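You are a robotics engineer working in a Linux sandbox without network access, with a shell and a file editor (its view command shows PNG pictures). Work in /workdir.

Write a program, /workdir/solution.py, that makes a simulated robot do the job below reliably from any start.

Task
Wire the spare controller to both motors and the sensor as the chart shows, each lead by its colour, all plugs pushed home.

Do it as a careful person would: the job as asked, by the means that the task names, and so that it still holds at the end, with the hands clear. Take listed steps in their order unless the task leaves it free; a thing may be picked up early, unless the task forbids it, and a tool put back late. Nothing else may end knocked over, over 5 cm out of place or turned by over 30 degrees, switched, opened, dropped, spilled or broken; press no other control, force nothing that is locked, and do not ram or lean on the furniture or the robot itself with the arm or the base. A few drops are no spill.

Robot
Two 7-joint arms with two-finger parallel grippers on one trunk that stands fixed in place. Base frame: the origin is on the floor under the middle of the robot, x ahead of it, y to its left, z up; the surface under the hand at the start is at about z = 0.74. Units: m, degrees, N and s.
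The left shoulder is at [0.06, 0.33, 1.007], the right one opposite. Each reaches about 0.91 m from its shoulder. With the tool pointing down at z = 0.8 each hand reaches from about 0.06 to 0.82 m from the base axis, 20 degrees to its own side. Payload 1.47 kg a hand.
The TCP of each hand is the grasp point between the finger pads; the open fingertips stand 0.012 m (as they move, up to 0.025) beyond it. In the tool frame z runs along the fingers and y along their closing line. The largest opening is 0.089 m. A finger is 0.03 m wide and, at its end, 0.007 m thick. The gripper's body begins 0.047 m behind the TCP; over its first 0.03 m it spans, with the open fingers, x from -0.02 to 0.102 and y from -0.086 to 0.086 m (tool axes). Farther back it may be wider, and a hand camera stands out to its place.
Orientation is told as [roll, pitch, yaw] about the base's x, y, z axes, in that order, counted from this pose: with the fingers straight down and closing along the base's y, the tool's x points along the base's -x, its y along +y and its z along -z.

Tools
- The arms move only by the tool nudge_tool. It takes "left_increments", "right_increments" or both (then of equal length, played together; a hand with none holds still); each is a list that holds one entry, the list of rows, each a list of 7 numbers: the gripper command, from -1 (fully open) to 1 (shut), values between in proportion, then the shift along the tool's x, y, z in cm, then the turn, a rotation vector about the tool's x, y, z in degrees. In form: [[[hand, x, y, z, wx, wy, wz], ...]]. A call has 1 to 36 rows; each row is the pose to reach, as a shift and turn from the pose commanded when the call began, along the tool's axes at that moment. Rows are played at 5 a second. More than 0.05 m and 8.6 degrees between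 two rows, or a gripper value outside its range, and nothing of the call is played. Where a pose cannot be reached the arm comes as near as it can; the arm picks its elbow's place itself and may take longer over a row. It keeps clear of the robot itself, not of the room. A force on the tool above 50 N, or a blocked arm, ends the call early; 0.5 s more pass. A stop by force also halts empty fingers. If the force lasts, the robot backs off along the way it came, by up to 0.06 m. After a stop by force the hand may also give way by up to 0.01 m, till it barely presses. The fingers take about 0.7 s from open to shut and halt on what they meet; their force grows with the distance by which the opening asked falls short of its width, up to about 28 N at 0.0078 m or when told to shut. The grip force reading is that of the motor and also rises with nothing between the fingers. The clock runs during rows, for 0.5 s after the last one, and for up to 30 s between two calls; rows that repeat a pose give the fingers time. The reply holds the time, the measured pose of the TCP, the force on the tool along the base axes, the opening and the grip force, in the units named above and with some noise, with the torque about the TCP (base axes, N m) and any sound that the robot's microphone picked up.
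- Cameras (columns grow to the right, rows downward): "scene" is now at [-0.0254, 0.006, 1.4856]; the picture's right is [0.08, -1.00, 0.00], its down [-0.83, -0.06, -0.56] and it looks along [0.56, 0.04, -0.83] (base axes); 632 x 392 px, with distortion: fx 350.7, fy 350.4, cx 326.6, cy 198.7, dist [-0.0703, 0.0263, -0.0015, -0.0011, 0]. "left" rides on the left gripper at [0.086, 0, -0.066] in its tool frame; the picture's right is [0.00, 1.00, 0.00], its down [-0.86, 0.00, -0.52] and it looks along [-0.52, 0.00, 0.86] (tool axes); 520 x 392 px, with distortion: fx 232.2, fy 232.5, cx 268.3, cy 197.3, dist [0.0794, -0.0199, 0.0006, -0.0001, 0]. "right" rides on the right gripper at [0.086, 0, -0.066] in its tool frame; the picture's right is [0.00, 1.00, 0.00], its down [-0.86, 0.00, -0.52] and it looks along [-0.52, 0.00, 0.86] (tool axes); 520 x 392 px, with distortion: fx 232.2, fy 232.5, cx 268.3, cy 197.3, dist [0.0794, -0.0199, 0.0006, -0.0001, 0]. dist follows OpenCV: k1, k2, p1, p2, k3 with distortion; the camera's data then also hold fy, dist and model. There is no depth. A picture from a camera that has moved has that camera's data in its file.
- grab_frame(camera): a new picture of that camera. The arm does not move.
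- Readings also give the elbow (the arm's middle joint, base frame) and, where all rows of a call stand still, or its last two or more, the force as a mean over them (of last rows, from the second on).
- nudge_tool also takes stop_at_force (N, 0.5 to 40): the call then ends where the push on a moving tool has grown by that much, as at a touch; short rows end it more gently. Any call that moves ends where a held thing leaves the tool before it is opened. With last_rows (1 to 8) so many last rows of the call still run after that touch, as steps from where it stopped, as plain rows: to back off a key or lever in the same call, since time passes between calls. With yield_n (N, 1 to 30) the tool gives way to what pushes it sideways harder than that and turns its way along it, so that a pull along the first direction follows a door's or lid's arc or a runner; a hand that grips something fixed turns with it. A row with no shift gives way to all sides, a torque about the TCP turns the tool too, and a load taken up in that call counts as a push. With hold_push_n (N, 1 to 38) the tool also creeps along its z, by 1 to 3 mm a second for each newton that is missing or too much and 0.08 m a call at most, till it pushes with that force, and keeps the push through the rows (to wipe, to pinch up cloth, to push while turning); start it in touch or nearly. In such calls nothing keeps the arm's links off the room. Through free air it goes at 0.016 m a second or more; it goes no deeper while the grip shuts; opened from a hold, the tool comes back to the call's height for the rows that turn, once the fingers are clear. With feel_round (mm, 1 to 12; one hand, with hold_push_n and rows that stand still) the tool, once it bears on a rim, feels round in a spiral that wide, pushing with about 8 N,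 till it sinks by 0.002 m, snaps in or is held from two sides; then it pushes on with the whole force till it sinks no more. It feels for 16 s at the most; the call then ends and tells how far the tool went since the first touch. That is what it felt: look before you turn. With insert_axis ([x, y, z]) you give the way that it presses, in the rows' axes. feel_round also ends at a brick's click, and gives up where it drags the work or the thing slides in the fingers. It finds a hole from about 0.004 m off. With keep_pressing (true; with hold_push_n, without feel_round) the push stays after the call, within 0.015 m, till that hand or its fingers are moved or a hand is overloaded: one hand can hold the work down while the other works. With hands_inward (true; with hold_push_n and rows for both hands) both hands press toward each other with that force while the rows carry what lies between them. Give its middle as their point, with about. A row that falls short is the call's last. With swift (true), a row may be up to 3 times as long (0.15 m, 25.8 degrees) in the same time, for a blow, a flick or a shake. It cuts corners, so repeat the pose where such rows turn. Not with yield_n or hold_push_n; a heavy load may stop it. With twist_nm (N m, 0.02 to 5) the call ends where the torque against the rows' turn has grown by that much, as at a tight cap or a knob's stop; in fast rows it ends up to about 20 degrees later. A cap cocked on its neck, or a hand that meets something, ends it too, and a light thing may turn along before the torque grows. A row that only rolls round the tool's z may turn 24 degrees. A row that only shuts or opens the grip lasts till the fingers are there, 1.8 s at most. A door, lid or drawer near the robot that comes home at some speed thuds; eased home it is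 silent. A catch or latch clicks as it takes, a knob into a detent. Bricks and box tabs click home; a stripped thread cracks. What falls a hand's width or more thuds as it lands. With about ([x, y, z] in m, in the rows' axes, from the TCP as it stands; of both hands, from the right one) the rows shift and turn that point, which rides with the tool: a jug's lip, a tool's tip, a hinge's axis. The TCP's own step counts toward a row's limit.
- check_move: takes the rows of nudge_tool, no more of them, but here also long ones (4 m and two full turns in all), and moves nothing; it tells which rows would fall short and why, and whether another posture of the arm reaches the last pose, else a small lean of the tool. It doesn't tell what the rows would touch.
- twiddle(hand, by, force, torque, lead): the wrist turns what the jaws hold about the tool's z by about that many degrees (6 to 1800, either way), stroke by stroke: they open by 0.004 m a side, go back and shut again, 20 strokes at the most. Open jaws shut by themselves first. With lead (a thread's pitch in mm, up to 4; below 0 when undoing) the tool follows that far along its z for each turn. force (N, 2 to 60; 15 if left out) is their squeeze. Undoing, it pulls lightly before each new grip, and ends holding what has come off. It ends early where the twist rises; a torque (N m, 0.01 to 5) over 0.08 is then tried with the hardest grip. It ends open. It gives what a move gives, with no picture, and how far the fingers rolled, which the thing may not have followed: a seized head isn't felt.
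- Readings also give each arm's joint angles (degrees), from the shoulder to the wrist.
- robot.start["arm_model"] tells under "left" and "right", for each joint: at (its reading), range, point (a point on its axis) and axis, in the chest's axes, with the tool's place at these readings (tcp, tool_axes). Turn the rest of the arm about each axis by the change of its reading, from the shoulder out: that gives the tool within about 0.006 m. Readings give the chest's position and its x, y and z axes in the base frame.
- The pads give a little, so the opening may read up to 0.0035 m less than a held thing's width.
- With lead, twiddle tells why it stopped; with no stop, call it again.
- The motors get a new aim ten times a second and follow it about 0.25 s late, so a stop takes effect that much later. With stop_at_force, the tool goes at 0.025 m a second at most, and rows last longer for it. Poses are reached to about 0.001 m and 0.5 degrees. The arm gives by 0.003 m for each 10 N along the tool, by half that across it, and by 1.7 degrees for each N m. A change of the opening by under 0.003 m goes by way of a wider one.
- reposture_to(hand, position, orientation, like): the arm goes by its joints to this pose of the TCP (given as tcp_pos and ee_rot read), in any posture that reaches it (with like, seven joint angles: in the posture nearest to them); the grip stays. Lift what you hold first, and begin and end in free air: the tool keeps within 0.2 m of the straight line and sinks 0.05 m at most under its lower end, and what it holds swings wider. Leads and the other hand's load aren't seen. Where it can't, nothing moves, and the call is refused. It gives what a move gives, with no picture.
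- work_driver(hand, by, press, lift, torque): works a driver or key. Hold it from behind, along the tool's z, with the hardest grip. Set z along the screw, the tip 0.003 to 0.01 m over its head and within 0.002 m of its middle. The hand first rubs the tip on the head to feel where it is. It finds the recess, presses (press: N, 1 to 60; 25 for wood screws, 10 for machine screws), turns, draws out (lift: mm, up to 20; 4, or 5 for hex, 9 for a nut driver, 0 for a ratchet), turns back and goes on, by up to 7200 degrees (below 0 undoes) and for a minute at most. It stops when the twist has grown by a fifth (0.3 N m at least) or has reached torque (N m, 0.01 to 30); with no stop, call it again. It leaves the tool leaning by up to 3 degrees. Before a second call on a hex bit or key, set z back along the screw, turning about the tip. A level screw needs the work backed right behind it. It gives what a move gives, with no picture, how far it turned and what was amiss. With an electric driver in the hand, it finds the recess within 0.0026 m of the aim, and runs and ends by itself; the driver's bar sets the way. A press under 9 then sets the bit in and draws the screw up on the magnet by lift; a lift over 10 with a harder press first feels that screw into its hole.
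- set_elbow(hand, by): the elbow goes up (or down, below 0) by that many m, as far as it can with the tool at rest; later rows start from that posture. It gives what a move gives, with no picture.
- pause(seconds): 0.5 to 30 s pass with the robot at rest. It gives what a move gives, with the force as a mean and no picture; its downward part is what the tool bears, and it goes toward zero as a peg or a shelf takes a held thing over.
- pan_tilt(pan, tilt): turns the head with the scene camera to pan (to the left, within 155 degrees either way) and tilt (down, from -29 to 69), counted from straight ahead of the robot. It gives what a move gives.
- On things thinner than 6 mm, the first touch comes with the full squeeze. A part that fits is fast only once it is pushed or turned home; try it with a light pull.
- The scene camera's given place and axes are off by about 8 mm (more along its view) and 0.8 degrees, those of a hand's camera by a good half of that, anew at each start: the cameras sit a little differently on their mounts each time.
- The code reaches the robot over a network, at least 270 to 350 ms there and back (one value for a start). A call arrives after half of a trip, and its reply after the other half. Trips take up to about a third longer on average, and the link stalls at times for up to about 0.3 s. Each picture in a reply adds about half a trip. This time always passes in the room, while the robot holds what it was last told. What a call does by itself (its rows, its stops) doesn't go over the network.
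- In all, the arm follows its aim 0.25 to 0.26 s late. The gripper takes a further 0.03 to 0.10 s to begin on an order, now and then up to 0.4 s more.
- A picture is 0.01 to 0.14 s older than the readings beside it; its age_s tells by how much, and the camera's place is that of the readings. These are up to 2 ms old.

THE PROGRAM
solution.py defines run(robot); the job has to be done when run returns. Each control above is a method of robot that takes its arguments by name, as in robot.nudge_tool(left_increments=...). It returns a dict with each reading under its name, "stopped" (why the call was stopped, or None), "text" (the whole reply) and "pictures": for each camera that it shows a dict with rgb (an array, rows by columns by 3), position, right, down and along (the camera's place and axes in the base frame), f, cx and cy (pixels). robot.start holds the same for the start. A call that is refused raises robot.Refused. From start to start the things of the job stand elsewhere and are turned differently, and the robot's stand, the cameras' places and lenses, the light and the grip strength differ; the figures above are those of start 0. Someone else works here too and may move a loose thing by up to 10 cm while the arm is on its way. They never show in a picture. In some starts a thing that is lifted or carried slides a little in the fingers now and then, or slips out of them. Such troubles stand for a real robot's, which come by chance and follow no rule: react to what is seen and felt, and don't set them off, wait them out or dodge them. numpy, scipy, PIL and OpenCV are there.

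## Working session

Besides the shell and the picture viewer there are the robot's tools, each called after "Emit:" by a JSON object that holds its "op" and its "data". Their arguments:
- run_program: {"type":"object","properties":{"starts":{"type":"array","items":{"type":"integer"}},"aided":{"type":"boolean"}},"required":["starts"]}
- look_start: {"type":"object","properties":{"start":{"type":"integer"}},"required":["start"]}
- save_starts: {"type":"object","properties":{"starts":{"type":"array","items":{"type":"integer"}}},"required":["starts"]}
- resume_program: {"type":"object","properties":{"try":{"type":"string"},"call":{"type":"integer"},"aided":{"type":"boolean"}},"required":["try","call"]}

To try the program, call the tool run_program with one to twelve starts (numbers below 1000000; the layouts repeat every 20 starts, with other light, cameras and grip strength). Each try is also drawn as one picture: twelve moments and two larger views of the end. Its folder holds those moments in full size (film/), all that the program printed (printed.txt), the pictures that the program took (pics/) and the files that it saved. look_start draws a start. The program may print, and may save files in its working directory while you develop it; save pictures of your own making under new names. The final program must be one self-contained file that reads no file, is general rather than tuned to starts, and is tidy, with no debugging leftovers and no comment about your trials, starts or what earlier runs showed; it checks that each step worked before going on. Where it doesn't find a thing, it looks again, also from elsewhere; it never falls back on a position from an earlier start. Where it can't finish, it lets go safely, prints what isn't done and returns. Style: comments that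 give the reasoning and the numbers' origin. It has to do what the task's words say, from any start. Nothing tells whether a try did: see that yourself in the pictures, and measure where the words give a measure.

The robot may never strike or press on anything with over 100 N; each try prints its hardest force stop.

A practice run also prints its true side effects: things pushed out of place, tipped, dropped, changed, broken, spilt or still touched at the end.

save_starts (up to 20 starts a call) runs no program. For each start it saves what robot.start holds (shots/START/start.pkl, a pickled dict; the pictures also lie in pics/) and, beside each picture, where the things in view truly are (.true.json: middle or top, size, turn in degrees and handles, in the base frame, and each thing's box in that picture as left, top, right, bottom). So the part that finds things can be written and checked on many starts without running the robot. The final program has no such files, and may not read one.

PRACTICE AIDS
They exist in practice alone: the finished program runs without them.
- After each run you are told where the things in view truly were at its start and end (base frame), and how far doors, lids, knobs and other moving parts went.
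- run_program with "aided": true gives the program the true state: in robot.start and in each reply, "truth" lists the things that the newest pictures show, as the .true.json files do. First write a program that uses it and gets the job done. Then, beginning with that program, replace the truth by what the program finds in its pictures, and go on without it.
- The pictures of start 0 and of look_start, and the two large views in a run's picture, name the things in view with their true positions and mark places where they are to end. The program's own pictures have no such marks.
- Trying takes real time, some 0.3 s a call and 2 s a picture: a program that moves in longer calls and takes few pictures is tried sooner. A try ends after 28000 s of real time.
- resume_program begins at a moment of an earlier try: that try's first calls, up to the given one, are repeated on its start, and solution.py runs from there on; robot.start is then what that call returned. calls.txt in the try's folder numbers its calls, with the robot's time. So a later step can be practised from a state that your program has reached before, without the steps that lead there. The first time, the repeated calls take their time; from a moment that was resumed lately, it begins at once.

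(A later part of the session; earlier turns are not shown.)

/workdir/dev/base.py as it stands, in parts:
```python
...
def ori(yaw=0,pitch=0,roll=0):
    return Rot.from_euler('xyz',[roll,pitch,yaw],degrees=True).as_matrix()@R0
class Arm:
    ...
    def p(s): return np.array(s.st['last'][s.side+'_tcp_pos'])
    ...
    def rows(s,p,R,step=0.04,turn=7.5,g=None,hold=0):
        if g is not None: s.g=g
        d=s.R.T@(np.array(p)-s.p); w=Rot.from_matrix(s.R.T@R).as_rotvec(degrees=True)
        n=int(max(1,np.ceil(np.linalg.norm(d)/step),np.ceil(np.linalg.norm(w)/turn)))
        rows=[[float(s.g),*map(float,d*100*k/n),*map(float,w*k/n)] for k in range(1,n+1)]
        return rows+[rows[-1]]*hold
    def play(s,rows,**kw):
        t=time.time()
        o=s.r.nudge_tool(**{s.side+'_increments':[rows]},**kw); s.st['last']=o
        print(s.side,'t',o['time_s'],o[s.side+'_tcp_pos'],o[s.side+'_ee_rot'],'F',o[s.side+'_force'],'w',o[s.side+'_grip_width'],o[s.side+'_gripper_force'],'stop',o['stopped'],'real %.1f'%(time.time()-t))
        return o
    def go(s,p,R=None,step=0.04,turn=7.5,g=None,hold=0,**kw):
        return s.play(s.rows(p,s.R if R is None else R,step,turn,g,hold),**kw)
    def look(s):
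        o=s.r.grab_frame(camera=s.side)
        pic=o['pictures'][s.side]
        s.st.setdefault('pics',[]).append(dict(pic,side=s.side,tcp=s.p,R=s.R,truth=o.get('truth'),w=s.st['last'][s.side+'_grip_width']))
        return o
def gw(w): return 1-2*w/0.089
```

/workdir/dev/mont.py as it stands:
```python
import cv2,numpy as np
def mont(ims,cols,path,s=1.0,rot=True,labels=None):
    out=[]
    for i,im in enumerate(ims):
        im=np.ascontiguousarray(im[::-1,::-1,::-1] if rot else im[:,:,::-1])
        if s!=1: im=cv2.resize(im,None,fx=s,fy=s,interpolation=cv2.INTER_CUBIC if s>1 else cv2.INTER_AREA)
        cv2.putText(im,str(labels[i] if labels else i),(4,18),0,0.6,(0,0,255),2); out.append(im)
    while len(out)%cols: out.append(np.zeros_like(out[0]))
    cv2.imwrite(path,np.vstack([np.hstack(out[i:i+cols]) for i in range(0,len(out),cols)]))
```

Emit:
{"op": "run_program", "data": {"starts": [0], "aided": true}}

```text
start 0: the program ran to its end; ended at 68 s after 52 calls; force stops 0; side effects: none; picture: runs/004_start0/film.png
truly, at the start (base frame, m): yellow lead middle [0.378, -0.189, 0.743]; yellow plug middle [0.456, -0.118, 0.746], turned -82.0 degrees; yellow plug middle [0.472, -0.237, 0.746], turned -82.0 degrees; red lead middle [0.399, 0.129, 0.743]; red plug middle [0.455, 0.217, 0.746], turned -67.0 degrees; red plug middle [0.502, 0.107, 0.746], turned -67.0 degrees; blue lead middle [0.381, 0.0, 0.743]; blue plug middle [0.463, 0.066, 0.746], turned -86.0 degrees; blue plug middle [0.472, -0.053, 0.746], turned -86.0 degrees; wiring chart middle [0.81, -0.021, 0.873], turned -88.0 degrees; blue thumb nut middle [0.567, 0.435, 0.747], turned -90.0 degrees
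truly, at the end (base frame, m): yellow lead middle [0.378, -0.189, 0.743]; yellow plug middle [0.456, -0.118, 0.746], turned -82.0 degrees; yellow plug middle [0.472, -0.237, 0.746], turned -82.0 degrees; red lead middle [0.4, 0.125, 0.743]; red plug middle [0.455, 0.217, 0.746], turned -67.0 degrees; red plug middle [0.5, 0.104, 0.746], turned -61.0 degrees; blue lead middle [0.413, -0.026, 0.743]; blue plug middle [0.515, -0.021, 0.746], turned -116.0 degrees; blue plug middle [0.474, -0.058, 0.746], turned -68.0 degrees; wiring chart middle [0.81, -0.021, 0.873], turned -88.0 degrees
0.746]/29/90 b[0.539, -0.027, 0.774]/0/89 b[0.473, -0.058, 0.746]/24/90
left t 58.8 [0.5346, -0.0268, 0.7966] [0.4, 0.8, -0.3] F [-16.0, 3.3, 4.8] w 0.0129 27.9 stop None real 1.3
[('left_mean force', [-15.1, 3.37, 4.79]), ('left_torque', [0.08, 0.21, 0.07]), ('right_mean force', [-0.17, -0.24, -0.05])] y[0.456, -0.118, 0.746]/8/90 y[0.472, -0.237, 0.746]/8/90 r[0.455, 0.217, 0.746]/23/90 r[0.5, 0.104, 0.746]/29/90 b[0.539, -0.027, 0.774]/0/89 b[0.473, -0.058, 0.746]/24/90
left t 60.4 [0.5347, -0.0269, 0.7966] [0.4, 1.0, -0.3] F [-18.7, 4.7, 7.0] w 0.0129 27.8 stop None real 1.1
[('left_mean force', [-18.64, 4.71, 6.89]), ('left_torque', [0.12, 0.25, 0.15]), ('right_mean force', [0.01, 0.11, 0.17])] y[0.456, -0.118, 0.746]/8/90 y[0.472, -0.237, 0.746]/8/90 r[0.455, 0.217, 0.746]/23/90 r[0.5, 0.104, 0.746]/29/90 b[0.539, -0.027, 0.774]/0/89 b[0.473, -0.058, 0.746]/24/90
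time_s: 60.4
left_tcp_pos: [0.5347, -0.0269, 0.7966]
left_ee_rot: [0.4, 1.0, -0.3]
left_force: [-18.7, 4.7, 7.0]
left_mean force: [-18.64, 4.71, 6.89]
left_torque: [0.12, 0.25, 0.15]
left_grip_width: 0.0129
left_gripper_force: 27.8
left_joint angles: [41.0, 36.2, -5.0, 95.3, 4.2, 49.8, -146.1]
left_elbow: [0.2251, 0.1935, 1.2117]
right_tcp_pos: [0.4879, -0.2547, 0.9078]
right_ee_rot: [0.5, -13.9, 55.4]
right_force: [0.4, -1.2, 0.9]
right_mean force: [0.01, 0.11, 0.17]
right_torque: [-0.03, -0.02, 0.04]
right_grip_width: 0.0889
right_gripper_force: 0.0
right_joint angles: [116.8, -115.6, -57.3, 131.4, -91.0, 116.7, -175.4]
right_elbow: [0.2249, -0.5575, 0.9069]
left joints allow a turn about the tool's z of: [60.0, -350.0]
chest position: [-0.0004, 0.0001, 1.0069]
chest axes: [[1.0, 0.0, 0.0005], [0.0, 1.0, -0.0001], [-0.0005, 0.0001, 1.0]]
head pan, tilt: [4.4, 56.0]
left t 63.8 [0.5343, -0.0268, 0.7965] [0.4, 1.1, -0.3] F [-0.4, -0.3, 0.5] w 0.0249 0.2 stop None real 1.5
y[0.456, -0.118, 0.746]/8/90 y[0.472, -0.237, 0.746]/8/90 r[0.455, 0.217, 0.746]/23/90 r[0.5, 0.104, 0.746]/29/90 b[0.515, -0.021, 0.746]/-26/90 b[0.474, -0.058, 0.746]/22/90
left t 66.0 [0.5446, -0.0257, 0.8472] [0.0, 0.0, -0.3] F [1.3, 0.7, -0.8] w 0.0249 0.1 stop None real 0.7
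y[0.456, -0.118, 0.746]/8/90 y[0.472, -0.237, 0.746]/8/90 r[0.455, 0.217, 0.746]/23/90 r[0.5, 0.104, 0.746]/29/90 b[0.515, -0.021, 0.746]/-26/90 b[0.474, -0.058, 0.746]/22/90
y[0.456, -0.118, 0.746]/8/90 y[0.472, -0.237, 0.746]/8/90 r[0.455, 0.217, 0.746]/23/90 r[0.5, 0.104, 0.746]/29/90 b[0.515, -0.021, 0.746]/-26/90 b[0.474, -0.058, 0.746]/22/90
```

```bash
cd /workdir; grep -E "^(left|right) t|b\[" runs/004_start0/printed.txt | sed -E 's/y\[[^b]*(b\[)/\1/; s/\(.right_mean[^)]*\)//' | cut -c1-200; cd dev; python3 -c "
from mont import *; import pickle
P=pickle.load(open('../runs/004_start0/pics.pkl','rb'))
print([p['side'] for p in P])
Q=[p for p in P if p['side']!='scene']
mont([p['rgb'] for p in Q[1:13]],4,'../pics/a.png',0.95)"
```

```text
right t 1.9 [0.348, -0.4196, 1.0491] [0.1, -0.2, 0.1] F [0.4, 0.5, 0.7] w 0.0889 0.1 stop None real 1.0
left t 4.9 [0.4218, 0.0053, 0.7767] [0.1, 0.2, 0.1] F [0.5, 0.2, 0.7] w 0.0126 0.1 stop None real 1.5
left t 8.4 [0.4197, 0.0045, 0.7652] [0.1, 0.2, 0.1] F [-1.2, 0.4, 0.8] w 0.0126 0.1 stop stopped in row 13 (left hand): the force on the tool changed by as much as was asked; the commanded pose now li
left t 10.5 [0.4203, 0.0047, 0.7745] [0.1, -0.3, 0.2] F [-0.5, -0.2, -0.3] w 0.0246 0.0 stop None real 0.8
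left t 13.7 [0.4195, 0.0057, 0.7654] [-0.1, -0.2, -0.3] F [0.2, -0.7, -0.9] w 0.0246 0.3 stop stopped in row 12 (left hand): the force on the tool changed by as much as was asked; the commanded pose n
left t 15.8 [0.4213, 0.0051, 0.7756] [0.0, -0.2, 0.2] F [-0.6, -0.2, -0.8] w 0.0398 0.1 stop None real 0.6
left t 19.3 [0.4196, 0.0035, 0.7642] [-0.1, 0.3, 0.2] F [0.4, -0.1, 0.7] w 0.0398 0.1 stop stopped in row 13 (left hand): the force on the tool changed by as much as was asked; the commanded pose now 
left t 20.8 [0.4202, 0.0054, 0.8012] [0.0, -0.2, -0.3] F [0.5, -0.8, -1.2] w 0.0285 0.0 stop None real 0.6
left t 22.4 [0.4563, 0.0645, 0.796] [0.1, 0.3, 4.0] F [0.5, -0.4, 0.7] w 0.0285 0.1 stop None real 0.8
left t 23.6 [0.4578, 0.066, 0.7961] [0.1, -0.2, 4.0] F [1.4, 0.5, -0.7] w 0.0285 0.2 stop None real 0.5
b[0.463, 0.066, 0.746]/4/90 b[0.472, -0.053, 0.746]/4/90
left t 25.9 [0.4568, 0.0661, 0.7686] [-0.2, -0.1, 4.0] F [-1.3, 0.0, 4.1] w 0.0285 0.3 stop None real 1.3
left t 28.2 [0.458, 0.067, 0.7689] [-0.1, -0.2, 4.1] F [-0.3, 2.4, 5.1] w 0.0133 27.4 stop None real 1.9
b[0.463, 0.067, 0.747]/4/90 b[0.472, -0.053, 0.746]/4/90
left t 30.7 [0.4576, 0.066, 0.8018] [-0.2, -0.1, 4.0] F [0.9, -0.2, 0.0] w 0.0133 28.2 stop None real 2.3
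b[0.462, 0.066, 0.779]/4/90 b[0.472, -0.053, 0.746]/4/90
b[0.462, 0.066, 0.779]/4/90 b[0.472, -0.053, 0.746]/4/90
left t 34.5 [0.526, -0.0245, 0.797] [0.0, 0.2, 0.2] F [1.0, 0.4, -0.7] w 0.0133 27.7 stop None real 2.3
left t 36.0 [0.526, -0.0256, 0.7969] [0.0, -0.1, -0.1] F [0.0, -0.4, -0.4] w 0.0133 27.8 stop None real 1.6
b[0.531, -0.026, 0.775]/0/90 b[0.473, -0.057, 0.746]/22/90
b[0.531, -0.026, 0.775]/0/90 b[0.473, -0.057, 0.746]/22/90
right t 39.7 [0.4887, -0.2584, 0.9093] [0.6, -14.0, 55.0] F [0.3, -0.5, -0.1] w 0.0889 0.0 stop None real 3.9
right t 40.8 [0.4884, -0.2547, 0.9075] [0.5, -13.9, 55.4] F [0.6, 0.1, 0.1] w 0.0889 0.0 stop None real 1.1
left t 42.9 [0.5281, -0.0257, 0.7968] [0.0, -0.1, -0.2] F [-0.2, -0.1, 0.1] w 0.0129 27.7 stop None real 1.3
[('left_mean force', [0.27, 0.02, 0.07]), ('left_torque', [0.02, 0.02, 0.0]), ] b[0.533, -0.026, 0.775]/0/90 b[0.473, -0.058, 0.746]/23/90
left t 44.5 [0.5298, -0.0253, 0.7969] [0.0, -0.1, -0.2] F [-0.5, 0.3, 0.3] w 0.0129 28.3 stop None real 1.6
[('left_mean force', [-0.14, 0.05, -0.34]), ('left_torque', [0.0, -0.03, 0.0]), ] b[0.535, -0.025, 0.774]/0/90 b[0.473, -0.058, 0.746]/23/90
left t 46.1 [0.5321, -0.0261, 0.7966] [0.0, -0.1, -0.2] F [0.4, 0.0, -0.1] w 0.0129 28.4 stop None real 2.0
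[('left_mean force', [-0.1, -0.01, -0.16]), ('left_torque', [0.0, 0.02, 0.01]), ] b[0.537, -0.026, 0.774]/0/90 b[0.473, -0.058, 0.746]/24/90
left t 47.7 [0.5337, -0.0262, 0.7968] [0.0, -0.1, -0.2] F [-1.1, 0.0, 0.5] w 0.0129 27.8 stop None real 1.4
[('left_mean force', [-0.75, 0.18, 0.05]), ('left_torque', [0.01, 0.03, 0.02]), ] b[0.539, -0.026, 0.774]/0/90 b[0.473, -0.058, 0.746]/24/90
left t 50.3 [0.534, -0.0264, 0.7966] [0.1, 0.1, -0.2] F [-3.7, 0.2, -0.2] w 0.0129 27.8 stop None real 1.4
[('left_mean force', [-3.79, 0.55, 1.0]), ('left_torque', [0.02, 0.07, -0.01]), ] b[0.539, -0.026, 0.774]/0/90 b[0.473, -0.058, 0.746]/24/90
left t 52.0 [0.5341, -0.0265, 0.7966] [0.1, 0.3, -0.2] F [-5.7, 1.3, 0.3] w 0.0129 27.8 stop None real 1.0
[('left_mean force', [-5.74, 0.8, 0.66]), ('left_torque', [0.03, 0.12, 0.01]), ] b[0.539, -0.026, 0.774]/0/89 b[0.473, -0.058, 0.746]/24/90
left t 54.6 [0.5342, -0.0266, 0.7967] [0.2, 0.5, -0.2] F [-10.1, 1.7, 2.1] w 0.0129 27.6 stop None real 1.5
[('left_mean force', [-9.48, 1.89, 2.58]), ('left_torque', [0.07, 0.13, 0.04]), ] b[0.539, -0.026, 0.774]/0/89 b[0.473, -0.058, 0.746]/24/90
left t 56.2 [0.5345, -0.0266, 0.7966] [0.3, 0.7, -0.3] F [-13.8, 2.1, 3.6] w 0.0129 27.9 stop None real 1.6
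[('left_mean force', [-13.3, 3.17, 3.96]), ('left_torque', [0.07, 0.19, 0.05]), ] b[0.539, -0.027, 0.774]/0/89 b[0.473, -0.058, 0.746]/24/90
left t 58.8 [0.5346, -0.0268, 0.7966] [0.4, 0.8, -0.3] F [-16.0, 3.3, 4.8] w 0.0129 27.9 stop None real 1.3
[('left_mean force', [-15.1, 3.37, 4.79]), ('left_torque', [0.08, 0.21, 0.07]), ] b[0.539, -0.027, 0.774]/0/89 b[0.473, -0.058, 0.746]/24/90
left t 60.4 [0.5347, -0.0269, 0.7966] [0.4, 1.0, -0.3] F [-18.7, 4.7, 7.0] w 0.0129 27.8 stop None real 1.1
[('left_mean force', [-18.64, 4.71, 6.89]), ('left_torque', [0.12, 0.25, 0.15]), ] b[0.539, -0.027, 0.774]/0/89 b[0.473, -0.058, 0.746]/24/90
left t 63.8 [0.5343, -0.0268, 0.7965] [0.4, 1.1, -0.3] F [-0.4, -0.3, 0.5] w 0.0249 0.2 stop None real 1.5
b[0.515, -0.021, 0.746]/-26/90 b[0.474, -0.058, 0.746]/22/90
left t 66.0 [0.5446, -0.0257, 0.8472] [0.0, 0.0, -0.3] F [1.3, 0.7, -0.8] w 0.0249 0.1 stop None real 0.7
b[0.515, -0.021, 0.746]/-26/90 b[0.474, -0.058, 0.746]/22/90
b[0.515, -0.021, 0.746]/-26/90 b[0.474, -0.058, 0.746]/22/90
['left', 'left', 'left', 'left', 'left', 'left', 'left', 'scene', 'left', 'scene', 'right', 'left', 'right', 'left', 'right', 'left', 'right', 'left', 'right', 'left', 'left', 'right', 'scene']
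```

View /workdir/pics/a.png

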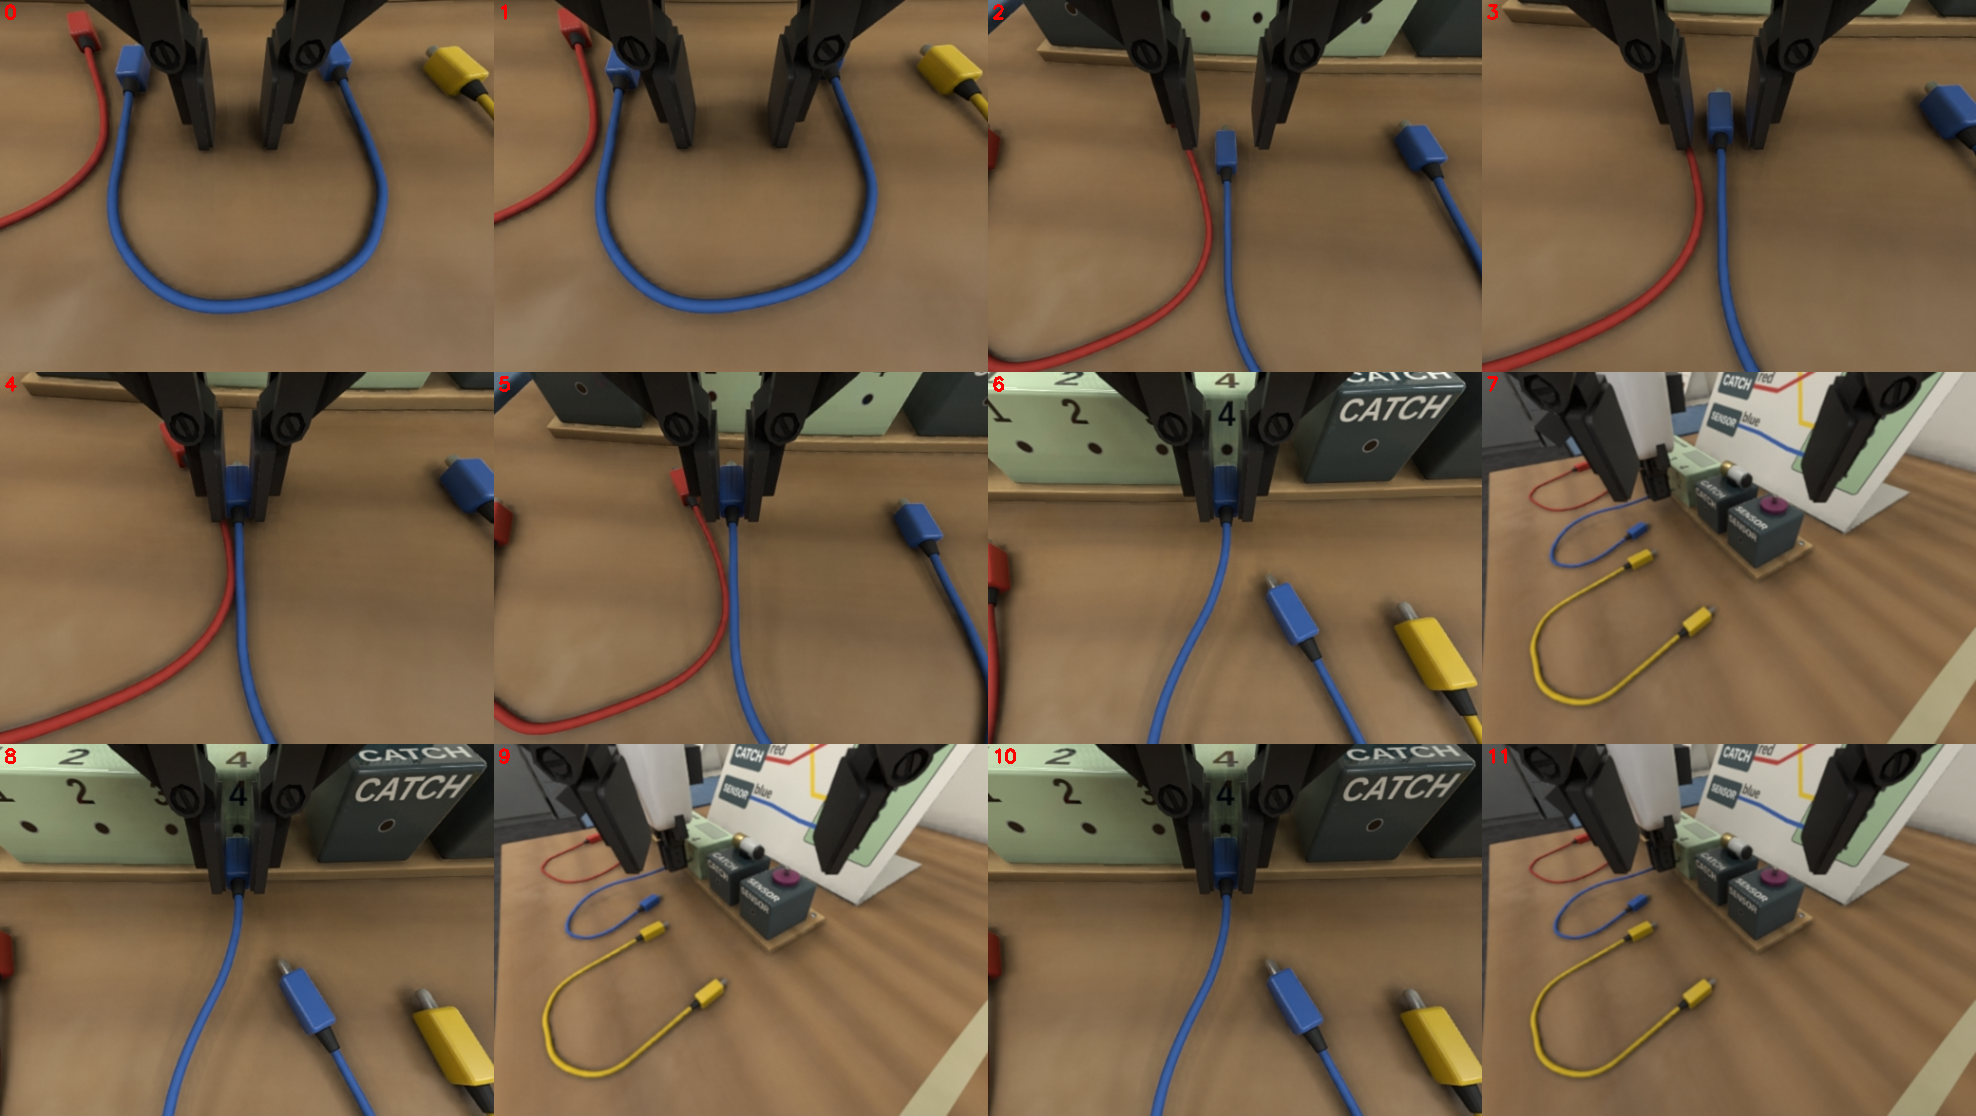

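```bash
cd /workdir && grep -m1 "stopped in row" runs/004_start0/printed.txt; cat >> dev/base.py <<'EOF'
def both(L,Rr,pl,Rl,pr,Rq,step=0.03,hold=1):
    n=max(len(L.rows(pl,Rl,step)),len(Rr.rows(pr,Rq,step)))
    kw={}
    for a,p,R in ((L,pl,Rl),(Rr,pr,Rq)):
        e=np.array(a.rows(p,R)[-1]); rows=[[e[0],*map(float,e[1:]*k/n)] for k in range(1,n+1)]
        kw[a.side+'_increments']=[rows+[rows[-1]]*hold]
    t=time.time(); o=L.r.nudge_tool(**kw); L.st['last']=o
    print('both',o['time_s'],'err',np.round((L.p-pl)*1000,1),np.round((Rr.p-pr)*1000,1),o['left_ee_rot'],o['right_ee_rot'],o['left_force'],o['right_force'],o['stopped'],extra(o),'real %.1f'%(time.time()-t))
    return o
def extra(o):
    return [l for l in o['text'].split('\n') if not l.startswith(('left_','right_','chest','head','time','left joints','right joints'))]
def plugs(o,c=''):
    return ' '.join(f"{t['name'][0]}{t['centre']}/{t['yaw']+90:.0f}/{t['tilt']}" for t in o['truth'] if c+' plug' in t['name'])
EOF
cat dev/base.py > solution.py; cat >> solution.py <<'EOF'
def run(robot):
    st={'last':robot.start,'pics':[]}
    L=Arm(robot,'left',st); Rr=Arm(robot,'right',st)
    def scene():
        o=robot.grab_frame(camera='scene'); st['pics'].append(dict(o['pictures']['scene'],side='scene')); print(plugs(o))
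    try:
        L.g=Rr.g=gw(0.024)
        for yc,yaw in ((0,0),(-0.25,0),(0.2,0),(-0.15,-30),(-0.15,30),(0.15,30),(0.15,-30)):
            a=np.radians(yaw); ay=np.array([-np.sin(a),np.cos(a),0]); c=np.array([0.42,yc,0.85])
            for span in (0.2,0.16,0.12):
                print('--',yc,yaw,span)
                both(L,Rr,c+ay*span/2,ori(yaw),c-ay*span/2,ori(yaw))
            if yc==0 or yaw==30: scene()
            both(L,Rr,c+ay*0.11,ori(yaw),c-ay*0.11,ori(yaw))
        a=np.radians(4); ax=np.array([np.cos(a),np.sin(a),0])
        cl=np.array([0.463,0.066,0.7465])-0.006*ax; cr=np.array([0.472,-0.053,0.7465])-0.006*ax
        both(L,Rr,cl+[0,0.1,0.1],ori(4),cr+[0,0,0.05],ori(4))
        Rr.go(cr+[0,0,0.02],ori(4),step=0.01,hold=1); o=Rr.go(Rr.p,g=1,hold=1); zr=Rr.p[2]-0.7465
        Rr.go(cr+[0,0,0.05],ori(4),step=0.01)
        both(L,Rr,cl+[0,0,0.05],ori(4),cr+[0,-0.06,0.05],ori(4),step=0.015); print(plugs(L.look(),'blue'))
        L.go(cl+[0,0,0.0235],ori(4),step=0.01,hold=1); o=L.go(L.p,g=1,hold=1); zl=L.p[2]-0.7465; print(plugs(L.look(),'blue'))
        both(L,Rr,cl+[0,0,0.12],ori(4),cr+[0,-0.05,0.12],ori(4),step=0.015); scene(); L.look()
        S4=np.array([0.5614,-0.0257,0.777]); SS=np.array([0.5614,-0.1886,0.777])
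        both(L,Rr,S4+[-0.1,0,0.08],ori(0),SS+[-0.1,0,0.08],ori(0),step=0.015); scene()
        for k in range(2): both(L,Rr,S4+[-0.034,0,zl],ori(0),SS+[-0.034,0.002,zr+0.001],ori(0),step=0.015)
        scene(); L.look(); Rr.look()
        for A in (L,Rr):
            o=A.play([[1,0,0,0,0,0,0]]*10,hold_push_n=15,feel_round=4,insert_axis=[-1,0,0]); print(extra(o),plugs(o,'blue')); A.look()
            o=A.play([[1,0,0,0,0,0,0]]*10,hold_push_n=25,insert_axis=[-1,0,0]); print(extra(o),plugs(o,'blue'))
            o=A.play([[1,0,0,0,0,0,0]]*3); print(extra(o),plugs(o,'blue'))
        for k in range(12):
            o=L.play([[1,0.1,0,0,0,0,0]]*3); print(extra(o),o['left_mean force'],plugs(o,'blue'))
        Rr.go(Rr.p,g=gw(0.024),hold=2); Rr.go(Rr.p+[0,0,0.04],hold=2);  print(plugs(Rr.look(),'blue'))
        scene()
    finally:
        pickle.dump(st['pics'],open('pics.pkl','wb'))
EOF
```

```text
left t 8.4 [0.4197, 0.0045, 0.7652] [0.1, 0.2, 0.1] F [-1.2, 0.4, 0.8] w 0.0126 0.1 stop stopped in row 13 (left hand): the force on the tool changed by as much as was asked; the commanded pose now lies on the row's line, as far along as the tool got real 1.7
```

Emit:
{"op": "run_program", "data": {"starts": [0], "aided": true}}

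```text
start 0: the program ran to its end; ended at 131 s after 74 calls; force stops 1, the hardest at 50 N; side effects: none; picture: runs/005_start0/film.png
truly, at the start (base frame, m): yellow lead middle [0.378, -0.189, 0.743]; yellow plug middle [0.456, -0.118, 0.746], turned -82.0 degrees; yellow plug middle [0.472, -0.237, 0.746], turned -82.0 degrees; red lead middle [0.399, 0.129, 0.743]; red plug middle [0.455, 0.217, 0.746], turned -67.0 degrees; red plug middle [0.502, 0.107, 0.746], turned -67.0 degrees; blue lead middle [0.381, 0.0, 0.743]; blue plug middle [0.463, 0.066, 0.746], turned -86.0 degrees; blue plug middle [0.472, -0.053, 0.746], turned -86.0 degrees; wiring chart middle [0.81, -0.021, 0.873], turned -88.0 degrees; blue thumb nut middle [0.567, 0.435, 0.747], turned -90.0 degrees
truly, at the end (base frame, m): yellow lead middle [0.378, -0.189, 0.743]; yellow plug middle [0.456, -0.118, 0.746], turned -82.0 degrees; yellow plug middle [0.472, -0.237, 0.746], turned -82.0 degrees; red lead middle [0.399, 0.129, 0.743]; red plug middle [0.455, 0.217, 0.746], turned -67.0 degrees; red plug middle [0.502, 0.107, 0.746], turned -67.0 degrees; blue lead middle [0.434, -0.126, 0.755]; blue plug middle [0.453, 0.005, 0.746], turned -37.0 degrees; blue plug middle [0.548, -0.19, 0.778], turned -90.0 degrees; wiring chart middle [0.81, -0.021, 0.873], turned -88.0 degrees
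/90 b[0.548, -0.19, 0.778]/0/90
left t 114.7 [0.5433, -0.0316, 0.8129] [0.9, 0.9, -0.3] F [-0.6, -0.8, -0.4] w 0.0 21.6 stop None real 1.4
['stops so far: 1, the hardest at 50 N'] [0.15, 0.05, -0.06] b[0.453, 0.005, 0.746]/53/90 b[0.548, -0.19, 0.778]/0/90
left t 116.1 [0.5428, -0.0317, 0.8133] [0.9, 0.9, -0.3] F [0.6, 0.9, -0.1] w 0.0 20.9 stop None real 1.4
['stops so far: 1, the hardest at 50 N'] [0.11, 0.09, -0.36] b[0.453, 0.005, 0.746]/53/90 b[0.548, -0.19, 0.778]/0/90
left t 117.5 [0.5422, -0.0317, 0.8133] [0.9, 0.9, -0.3] F [-0.5, -0.4, 0.0] w 0.0 21.3 stop None real 1.3
['stops so far: 1, the hardest at 50 N'] [-0.06, 0.23, 0.52] b[0.453, 0.005, 0.746]/53/90 b[0.548, -0.19, 0.778]/0/90
left t 119.0 [0.5406, -0.0318, 0.8134] [0.9, 0.9, -0.3] F [-0.2, -1.1, 0.3] w 0.0 20.9 stop None real 1.5
['stops so far: 1, the hardest at 50 N'] [0.51, -0.16, 0.3] b[0.453, 0.005, 0.746]/53/90 b[0.548, -0.19, 0.778]/0/90
left t 120.4 [0.5392, -0.0319, 0.8138] [0.9, 0.9, -0.3] F [0.7, 0.1, -0.2] w 0.0 20.8 stop None real 0.9
['stops so far: 1, the hardest at 50 N'] [-0.07, -0.05, 0.3] b[0.453, 0.005, 0.746]/53/90 b[0.548, -0.19, 0.778]/0/90
left t 121.8 [0.5377, -0.0321, 0.8133] [0.9, 0.9, -0.3] F [-0.2, -0.4, -0.4] w 0.0 21.2 stop None real 1.0
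['stops so far: 1, the hardest at 50 N'] [-0.2, -0.35, -0.08] b[0.453, 0.005, 0.746]/53/90 b[0.548, -0.19, 0.778]/0/90
left t 123.2 [0.5369, -0.0321, 0.8125] [0.9, 0.9, -0.3] F [1.1, -0.2, -0.2] w 0.0 21.0 stop None real 1.0
['stops so far: 1, the hardest at 50 N'] [-0.11, -0.35, -0.13] b[0.453, 0.005, 0.746]/53/90 b[0.548, -0.19, 0.778]/0/90
left t 124.7 [0.5355, -0.0319, 0.8124] [1.0, 0.9, -0.3] F [-0.7, 0.3, 0.6] w 0.0 21.6 stop None real 1.4
['stops so far: 1, the hardest at 50 N'] [0.02, 0.16, -0.32] b[0.453, 0.005, 0.746]/53/90 b[0.548, -0.19, 0.778]/0/90
left t 126.1 [0.5352, -0.0319, 0.8129] [0.9, 0.9, -0.3] F [-0.8, -0.1, 0.3] w 0.0 21.8 stop None real 1.2
['stops so far: 1, the hardest at 50 N'] [-0.13, 0.08, 0.33] b[0.453, 0.005, 0.746]/53/90 b[0.548, -0.19, 0.778]/0/90
right t 128.1 [0.5466, -0.1891, 0.7963] [-1.6, 3.6, -0.5] F [-0.2, -0.1, 0.2] w 0.0241 0.1 stop None real 1.2
right t 129.7 [0.5487, -0.1899, 0.8307] [-1.5, 3.7, -0.1] F [-11.2, 1.3, -6.7] w 0.0241 0.6 stop None real 0.7
b[0.453, 0.005, 0.746]/53/90 b[0.548, -0.19, 0.778]/0/90
y[0.456, -0.118, 0.746]/8/90 y[0.472, -0.237, 0.746]/8/90 r[0.455, 0.217, 0.746]/23/90 r[0.502, 0.107, 0.746]/23/90 b[0.453, 0.005, 0.746]/53/90 b[0.548, -0.19, 0.778]/0/90
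```

```bash
cd /workdir; sed -E "s/'stops so far[^']*'//; s/real [0-9.]*//" runs/005_start0/printed.txt | grep -v '^--' | head -68 | cut -c1-330; cd dev; python3 -c "
from mont import *; import pickle
P=pickle.load(open('../runs/005_start0/pics.pkl','rb'))
print([p['side'] for p in P])
mont([p['rgb'][:,56:576] if p['side']=='scene' else p['rgb'][::-1,::-1] for p in P[:12]],4,'../pics/a.png',0.95,rot=False)"
```

```text
both 2.5 err [-1.1 -1.  -0.5] [1.7 0.5 1.6] [0.1, 0.2, 0.1] [-0.2, 0.1, 0.0] [-0.8, 0.1, -0.3] [-0.6, -0.4, 0.7] None [] 
both 3.7 err [-0.7 -0.8 -0.4] [ 0.5 -0.4 -0.4] [0.2, -0.3, -0.1] [0.3, -0.3, 0.0] [-0.4, 0.0, -0.4] [0.6, 0.2, -0.1] None [] 
both 5.0 err [3.  2.3 0.7] [ 1.5 -3.  -0.4] [-0.6, 0.2, 0.1] [-0.1, 0.2, -0.2] [0.8, 4.1, 0.1] [0.0, -5.4, -0.6] None [] 
y[0.456, -0.118, 0.746]/8/90 y[0.472, -0.237, 0.746]/8/90 r[0.455, 0.217, 0.746]/23/90 r[0.502, 0.107, 0.746]/23/90 b[0.463, 0.066, 0.746]/4/90 b[0.472, -0.053, 0.746]/4/90
both 6.9 err [-1.7 -1.3  1. ] [0.  1.1 1.1] [0.3, -0.3, -0.3] [0.0, 0.1, 0.1] [0.1, 0.5, -0.2] [-1.0, -0.3, 0.5] None [] 
both 9.7 err [-0.7  2.6 -1.4] [-4.1  0.2 -2.1] [-0.1, 0.3, 0.0] [0.1, -0.1, 0.2] [0.0, 0.0, -0.9] [0.1, 0.3, 0.8] None [] 
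both 11.1 err [-1.  -0.3 -0.1] [ 0.5  0.8 -0.6] [0.4, -0.3, 0.2] [-0.1, 0.0, -0.2] [-0.1, 0.0, -0.4] [0.0, 0.2, -0.5] None [] 
both 12.3 err [ 1.6  2.5 -0.6] [ 0.4 -2.1 -1. ] [-0.6, 0.2, 0.1] [0.3, 0.1, -0.3] [-2.1, 9.1, 1.3] [2.8, -8.8, -2.7] None [] 
both 13.7 err [ 0.6 -3.9  1.1] [-0.5  3.4  1. ] [0.3, 0.1, 0.0] [-0.3, -0.1, 0.2] [0.5, 0.0, -0.2] [-0.1, -0.8, 0.2] None [] 
both 17.9 err [3.6 0.1 1.2] [-2.7 -2.  -1.3] [0.0, -0.1, 0.0] [0.0, 0.0, 0.3] [-0.8, 0.0, 0.0] [-0.2, -0.2, 0.0] None [] 
both 19.2 err [-0.8  0.2 -0.8] [1.8 0.4 0. ] [0.1, -0.1, -0.1] [0.0, 0.0, -0.1] [-0.4, 0.2, 0.1] [0.3, 0.4, 0.3] None [] 
both 20.4 err [ 1.5  3.3 -0.3] [ 0.  -1.8  0.8] [-0.2, 0.0, 0.4] [0.3, -0.1, -0.1] [0.8, 5.8, -1.2] [-0.6, -6.5, 0.9] None [] 
both 21.8 err [-2.6 -3.4  0.7] [-0.7  4.7 -0.5] [0.0, -0.1, 0.0] [-0.1, -0.1, 0.1] [-0.2, -0.6, -0.4] [0.0, 1.0, 0.4] None [] 
both 25.6 err [-3.4  0.7  1.5] [ 1.4 -3.7  3.2] [0.0, 0.3, -30.3] [-0.2, -0.1, -30.0] [-0.9, 0.8, -0.3] [-0.8, 0.0, 0.8] None [] 
both 26.8 err [0.2 0.  0.2] [ 1.2 -0.9 -0.7] [0.2, -0.1, -30.2] [-0.3, -0.1, -30.1] [0.0, 0.4, -0.5] [0.3, -0.7, -0.5] None [] 
both 28.0 err [ 2.3  3.  -1.8] [-0.3 -1.   1. ] [-0.2, 0.3, -30.0] [0.4, 0.3, -30.3] [0.4, 4.2, -0.5] [-0.9, -4.1, 0.9] None [] 
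both 29.6 err [-1.7 -3.3 -1.1] [ 0.5  3.4 -0.2] [0.0, -0.1, -30.1] [-0.1, -0.3, -29.6] [0.9, -0.2, 0.7] [-1.3, 0.7, -0.2] None [] 
both 32.4 err [ 1.6 -2.5  0.9] [-1.8  0.5  0.5] [-0.2, -0.1, 30.2] [0.1, 0.1, 30.1] [-0.5, 0.2, -0.6] [0.1, 0.1, -0.3] None [] 
both 33.6 err [-0.3  0.3 -1.6] [-0.3 -0.   0.4] [-0.2, -0.1, 30.1] [0.0, 0.1, 30.0] [-0.4, -0.2, 0.3] [0.4, 0.2, 0.3] None [] 
both 34.8 err [-1.9  1.9  0.7] [ 1.6 -2.7 -0.2] [0.1, 0.1, 30.2] [0.3, 0.2, 29.7] [-3.6, 6.6, 1.4] [3.9, -5.5, -0.8] None [] 
y[0.456, -0.118, 0.746]/8/90 y[0.472, -0.237, 0.746]/8/90 r[0.455, 0.217, 0.746]/23/90 r[0.502, 0.107, 0.746]/23/90 b[0.463, 0.066, 0.746]/4/90 b[0.472, -0.053, 0.746]/4/90
both 36.7 err [ 1.5 -0.3  0.5] [-2.   1.7  0.3] [0.1, 0.1, 29.7] [-0.1, 0.0, 30.0] [0.6, 0.0, 0.0] [0.2, 0.2, 0.7] None [] 
both 40.0 err [ 2.3 -2.5  0.5] [-1.2 -0.8 -1.2] [-0.1, 0.1, 30.1] [-0.2, 0.0, 30.0] [0.3, 0.4, -0.6] [0.5, 0.0, 0.1] None [] 
both 41.2 err [ 0.4  0.  -1.1] [ 3.  -0.6  0.5] [-0.1, 0.1, 30.1] [-0.1, -0.1, 30.0] [0.4, -0.1, 0.3] [-0.7, 0.0, 0.1] None [] 
both 42.4 err [-1.4  2.3 -2.1] [ 2.3 -1.7 -0.8] [0.0, -0.1, 30.1] [0.3, -0.1, 30.0] [-2.6, 7.8, 1.1] [2.5, -8.1, 0.1] None [] 
y[0.456, -0.118, 0.746]/8/90 y[0.472, -0.237, 0.746]/8/90 r[0.455, 0.217, 0.746]/23/90 r[0.502, 0.107, 0.746]/23/90 b[0.463, 0.066, 0.746]/4/90 b[0.472, -0.053, 0.746]/4/90
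both 44.3 err [-1.9 -0.5  2.8] [-4.2  3.  -0.1] [0.3, -0.4, 29.8] [0.1, -0.1, 30.2] [0.2, 0.2, 0.4] [0.3, 0.5, -0.8] None [] 
both 47.3 err [-0.2  0.9  0.6] [-1.4  0.7  0.3] [-0.3, 0.0, -30.2] [-0.2, -0.2, -30.0] [0.5, 0.1, -1.0] [0.2, 0.4, -0.6] None [] 
both 48.7 err [ 1.3 -1.  -0.1] [-0.6 -0.3  1.1] [0.2, 0.2, -30.0] [0.0, 0.2, -30.0] [0.3, 0.6, 0.6] [-0.2, 0.7, 0.5] None [] 
both 49.9 err [-0.2  3.7 -0.5] [ 0.8 -1.3 -3. ] [-0.6, -0.1, -29.7] [0.3, -0.2, -29.7] [4.0, 6.7, 0.7] [-4.4, -7.4, 0.1] None [] 
both 51.4 err [-0.3 -6.5 -1.8] [0.1 0.2 4.9] [0.5, -0.1, -30.3] [-0.2, -0.1, -30.4] [-0.1, -0.1, 0.0] [0.2, 0.1, -0.3] None [] 
both 53.6 err [0.8 2.1 0.2] [-1.5  1.9 -0.4] [0.0, 0.1, 4.2] [0.0, 0.4, 4.0] [-0.7, 0.2, -0.5] [0.2, -0.1, 0.2] None [] 
right t 55.2 [0.4674, -0.0534, 0.7652] [0.0, -0.2, 4.1] F [-0.6, -1.1, 3.0] w 0.0235 0.0 stop None 
right t 56.8 [0.4675, -0.0531, 0.7652] [0.0, -0.1, 4.1] F [-0.2, 0.6, 2.8] w 0.0129 28.5 stop None 
right t 58.4 [0.4676, -0.053, 0.796] [0.0, -0.1, 4.1] F [1.1, 0.4, -0.4] w 0.0129 28.0 stop None 
both 61.1 err [-0.1  0.   1.5] [-1.4 -1.1 -0.7] [0.0, 0.1, 4.1] [0.0, -0.2, 4.1] [0.4, 0.1, -0.1] [-0.2, 0.5, -0.1] None [] 
b[0.464, 0.062, 0.746]/25/90 b[0.47, -0.114, 0.777]/4/90
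left t 63.2 [0.4578, 0.0612, 0.7761] [-0.6, -0.5, 3.9] F [0.5, -2.9, 9.1] w 0.025 1.9 stop None 
left t 64.6 [0.4583, 0.0627, 0.7774] [-0.2, -0.4, 3.8] F [-1.0, 1.1, 2.0] w 0.0 21.5 stop stopped in row 2 (left hand): the force on the tool passed its limit at 50 N (the readings are from after the stop); the commanded pose is now the measured one 
b[0.469, 0.058, 0.746]/23/90 b[0.47, -0.114, 0.777]/4/90
both 67.3 err [-0.5  0.  -0.6] [-0.9  0.2 -0.7] [-0.2, -0.1, 3.8] [0.0, 0.2, 4.0] [1.0, -0.5, -0.6] [-0.6, 0.7, -0.7] None [] 
y[0.456, -0.118, 0.746]/8/90 y[0.472, -0.237, 0.746]/8/90 r[0.455, 0.217, 0.746]/23/90 r[0.502, 0.107, 0.746]/23/90 b[0.466, 0.06, 0.749]/33/90 b[0.47, -0.103, 0.847]/4/90
both 70.7 err [-0.6 -1.4  0.2] [ 0.9 -0.5  1.9] [0.4, 0.2, 0.3] [0.2, -0.1, 0.0] [0.3, -0.4, 0.6] [-0.6, 0.2, -0.1] None [] 
y[0.456, -0.118, 0.746]/8/90 y[0.472, -0.237, 0.746]/8/90 r[0.455, 0.217, 0.746]/23/90 r[0.502, 0.107, 0.746]/23/90 b[0.447, 0.012, 0.749]/51/90 b[0.467, -0.189, 0.84]/0/90
both 73.6 err [ 1.8  0.3 -1.4] [ 0.9  2.3 -1.8] [0.0, -0.1, -0.1] [-0.4, 0.0, 0.0] [0.1, 1.4, 0.5] [0.6, -0.3, -0.2] None [] 
both 74.8 err [-0.3  0.5  0.7] [ 0.2 -0.1  0.7] [0.0, -0.1, -0.1] [0.1, 0.0, 0.0] [0.3, -0.2, 0.2] [0.1, 0.4, -0.3] None [] 
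y[0.456, -0.118, 0.746]/8/90 y[0.472, -0.237, 0.746]/8/90 r[0.455, 0.217, 0.746]/23/90 r[0.502, 0.107, 0.746]/23/90 b[0.452, 0.006, 0.746]/49/90 b[0.533, -0.187, 0.779]/0/90
left t 95.0 [0.5471, -0.0309, 0.8128] [0.6, 0.4, 0.0] F [-7.7, 3.0, 2.0] w 0.0 21.3 stop None 
['the left tool went since the first touch: [0.0001, -0.005, 0.0042]', ] b[0.452, 0.006, 0.746]/49/90 b[0.532, -0.187, 0.779]/0/90
left t 98.3 [0.5471, -0.0313, 0.8125] [0.9, 1.0, -0.3] F [-24.4, 10.6, 6.5] w 0.0 22.1 stop None 
[] b[0.452, 0.006, 0.746]/49/90 b[0.532, -0.187, 0.779]/0/90
left t 99.7 [0.5471, -0.0313, 0.8125] [0.9, 1.0, -0.3] F [-24.6, 11.6, 7.3] w 0.0 21.1 stop None 
[] b[0.452, 0.006, 0.746]/49/90 b[0.532, -0.187, 0.779]/0/90
right t 104.3 [0.5438, -0.1891, 0.7977] [-1.2, 2.3, -0.7] F [-3.8, -2.1, 3.0] w 0.013 28.3 stop stopped in row 10 (right hand): it sank and bears again, or is held from two sides; the commanded pose is now the measured one 
['the right tool went since the first touch: [0.0092, -0.0023, 0.0006]', 'heard: snap', , 'stopped in row 10 (right hand): it sank and bears again, or is held from two sides; the commanded pose is now the measured one'] b[0.453, 0.005, 0.746]/53/90 b[0.548, -0.19, 0.779]/-1/88
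right t 107.6 [0.5453, -0.1891, 0.7965] [-1.6, 3.5, -0.5] F [-24.0, -7.4, 8.6] w 0.013 27.9 stop None 
[] b[0.453, 0.005, 0.746]/53/90 b[0.548, -0.19, 0.778]/0/90
right t 109.0 [0.5453, -0.1891, 0.7965] [-1.6, 3.5, -0.5] F [-23.8, -5.8, 9.3] w 0.013 27.2 stop None 
[] b[0.453, 0.005, 0.746]/53/90 b[0.548, -0.19, 0.778]/0/90
left t 110.4 [0.5457, -0.0315, 0.8125] [0.9, 0.9, -0.3] F [0.5, -0.3, -0.4] w 0.0 21.3 stop None 
[] [-0.18, -0.17, -0.31] b[0.453, 0.005, 0.746]/53/90 b[0.548, -0.19, 0.778]/0/90
left t 111.9 [0.5453, -0.0325, 0.8117] [0.9, 0.9, -0.3] F [-0.2, -0.4, 0.0] w 0.0 21.1 stop None 
[] [0.11, -0.1, 0.0] b[0.453, 0.005, 0.746]/53/90 b[0.548, -0.19, 0.778]/0/90
left t 113.3 [0.5442, -0.0319, 0.8127] [0.9, 0.9, -0.3] F [0.1, 0.1, 0.2] w 0.0 21.5 stop None 
[] [0.2, 0.02, -0.3] b[0.453, 0.005, 0.746]/53/90 b[0.548, -0.19, 0.778]/0/90
left t 114.7 [0.5433, -0.0316, 0.8129] [0.9, 0.9, -0.3] F [-0.6, -0.8, -0.4] w 0.0 21.6 stop None 
[] [0.15, 0.05, -0.06] b[0.453, 0.005, 0.746]/53/90 b[0.548, -0.19, 0.778]/0/90
left t 116.1 [0.5428, -0.0317, 0.8133] [0.9, 0.9, -0.3] F [0.6, 0.9, -0.1] w 0.0 20.9 stop None 
['scene', 'scene', 'scene', 'left', 'left', 'scene', 'left', 'scene', 'scene', 'left', 'right', 'left', 'right', 'right', 'scene']
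```

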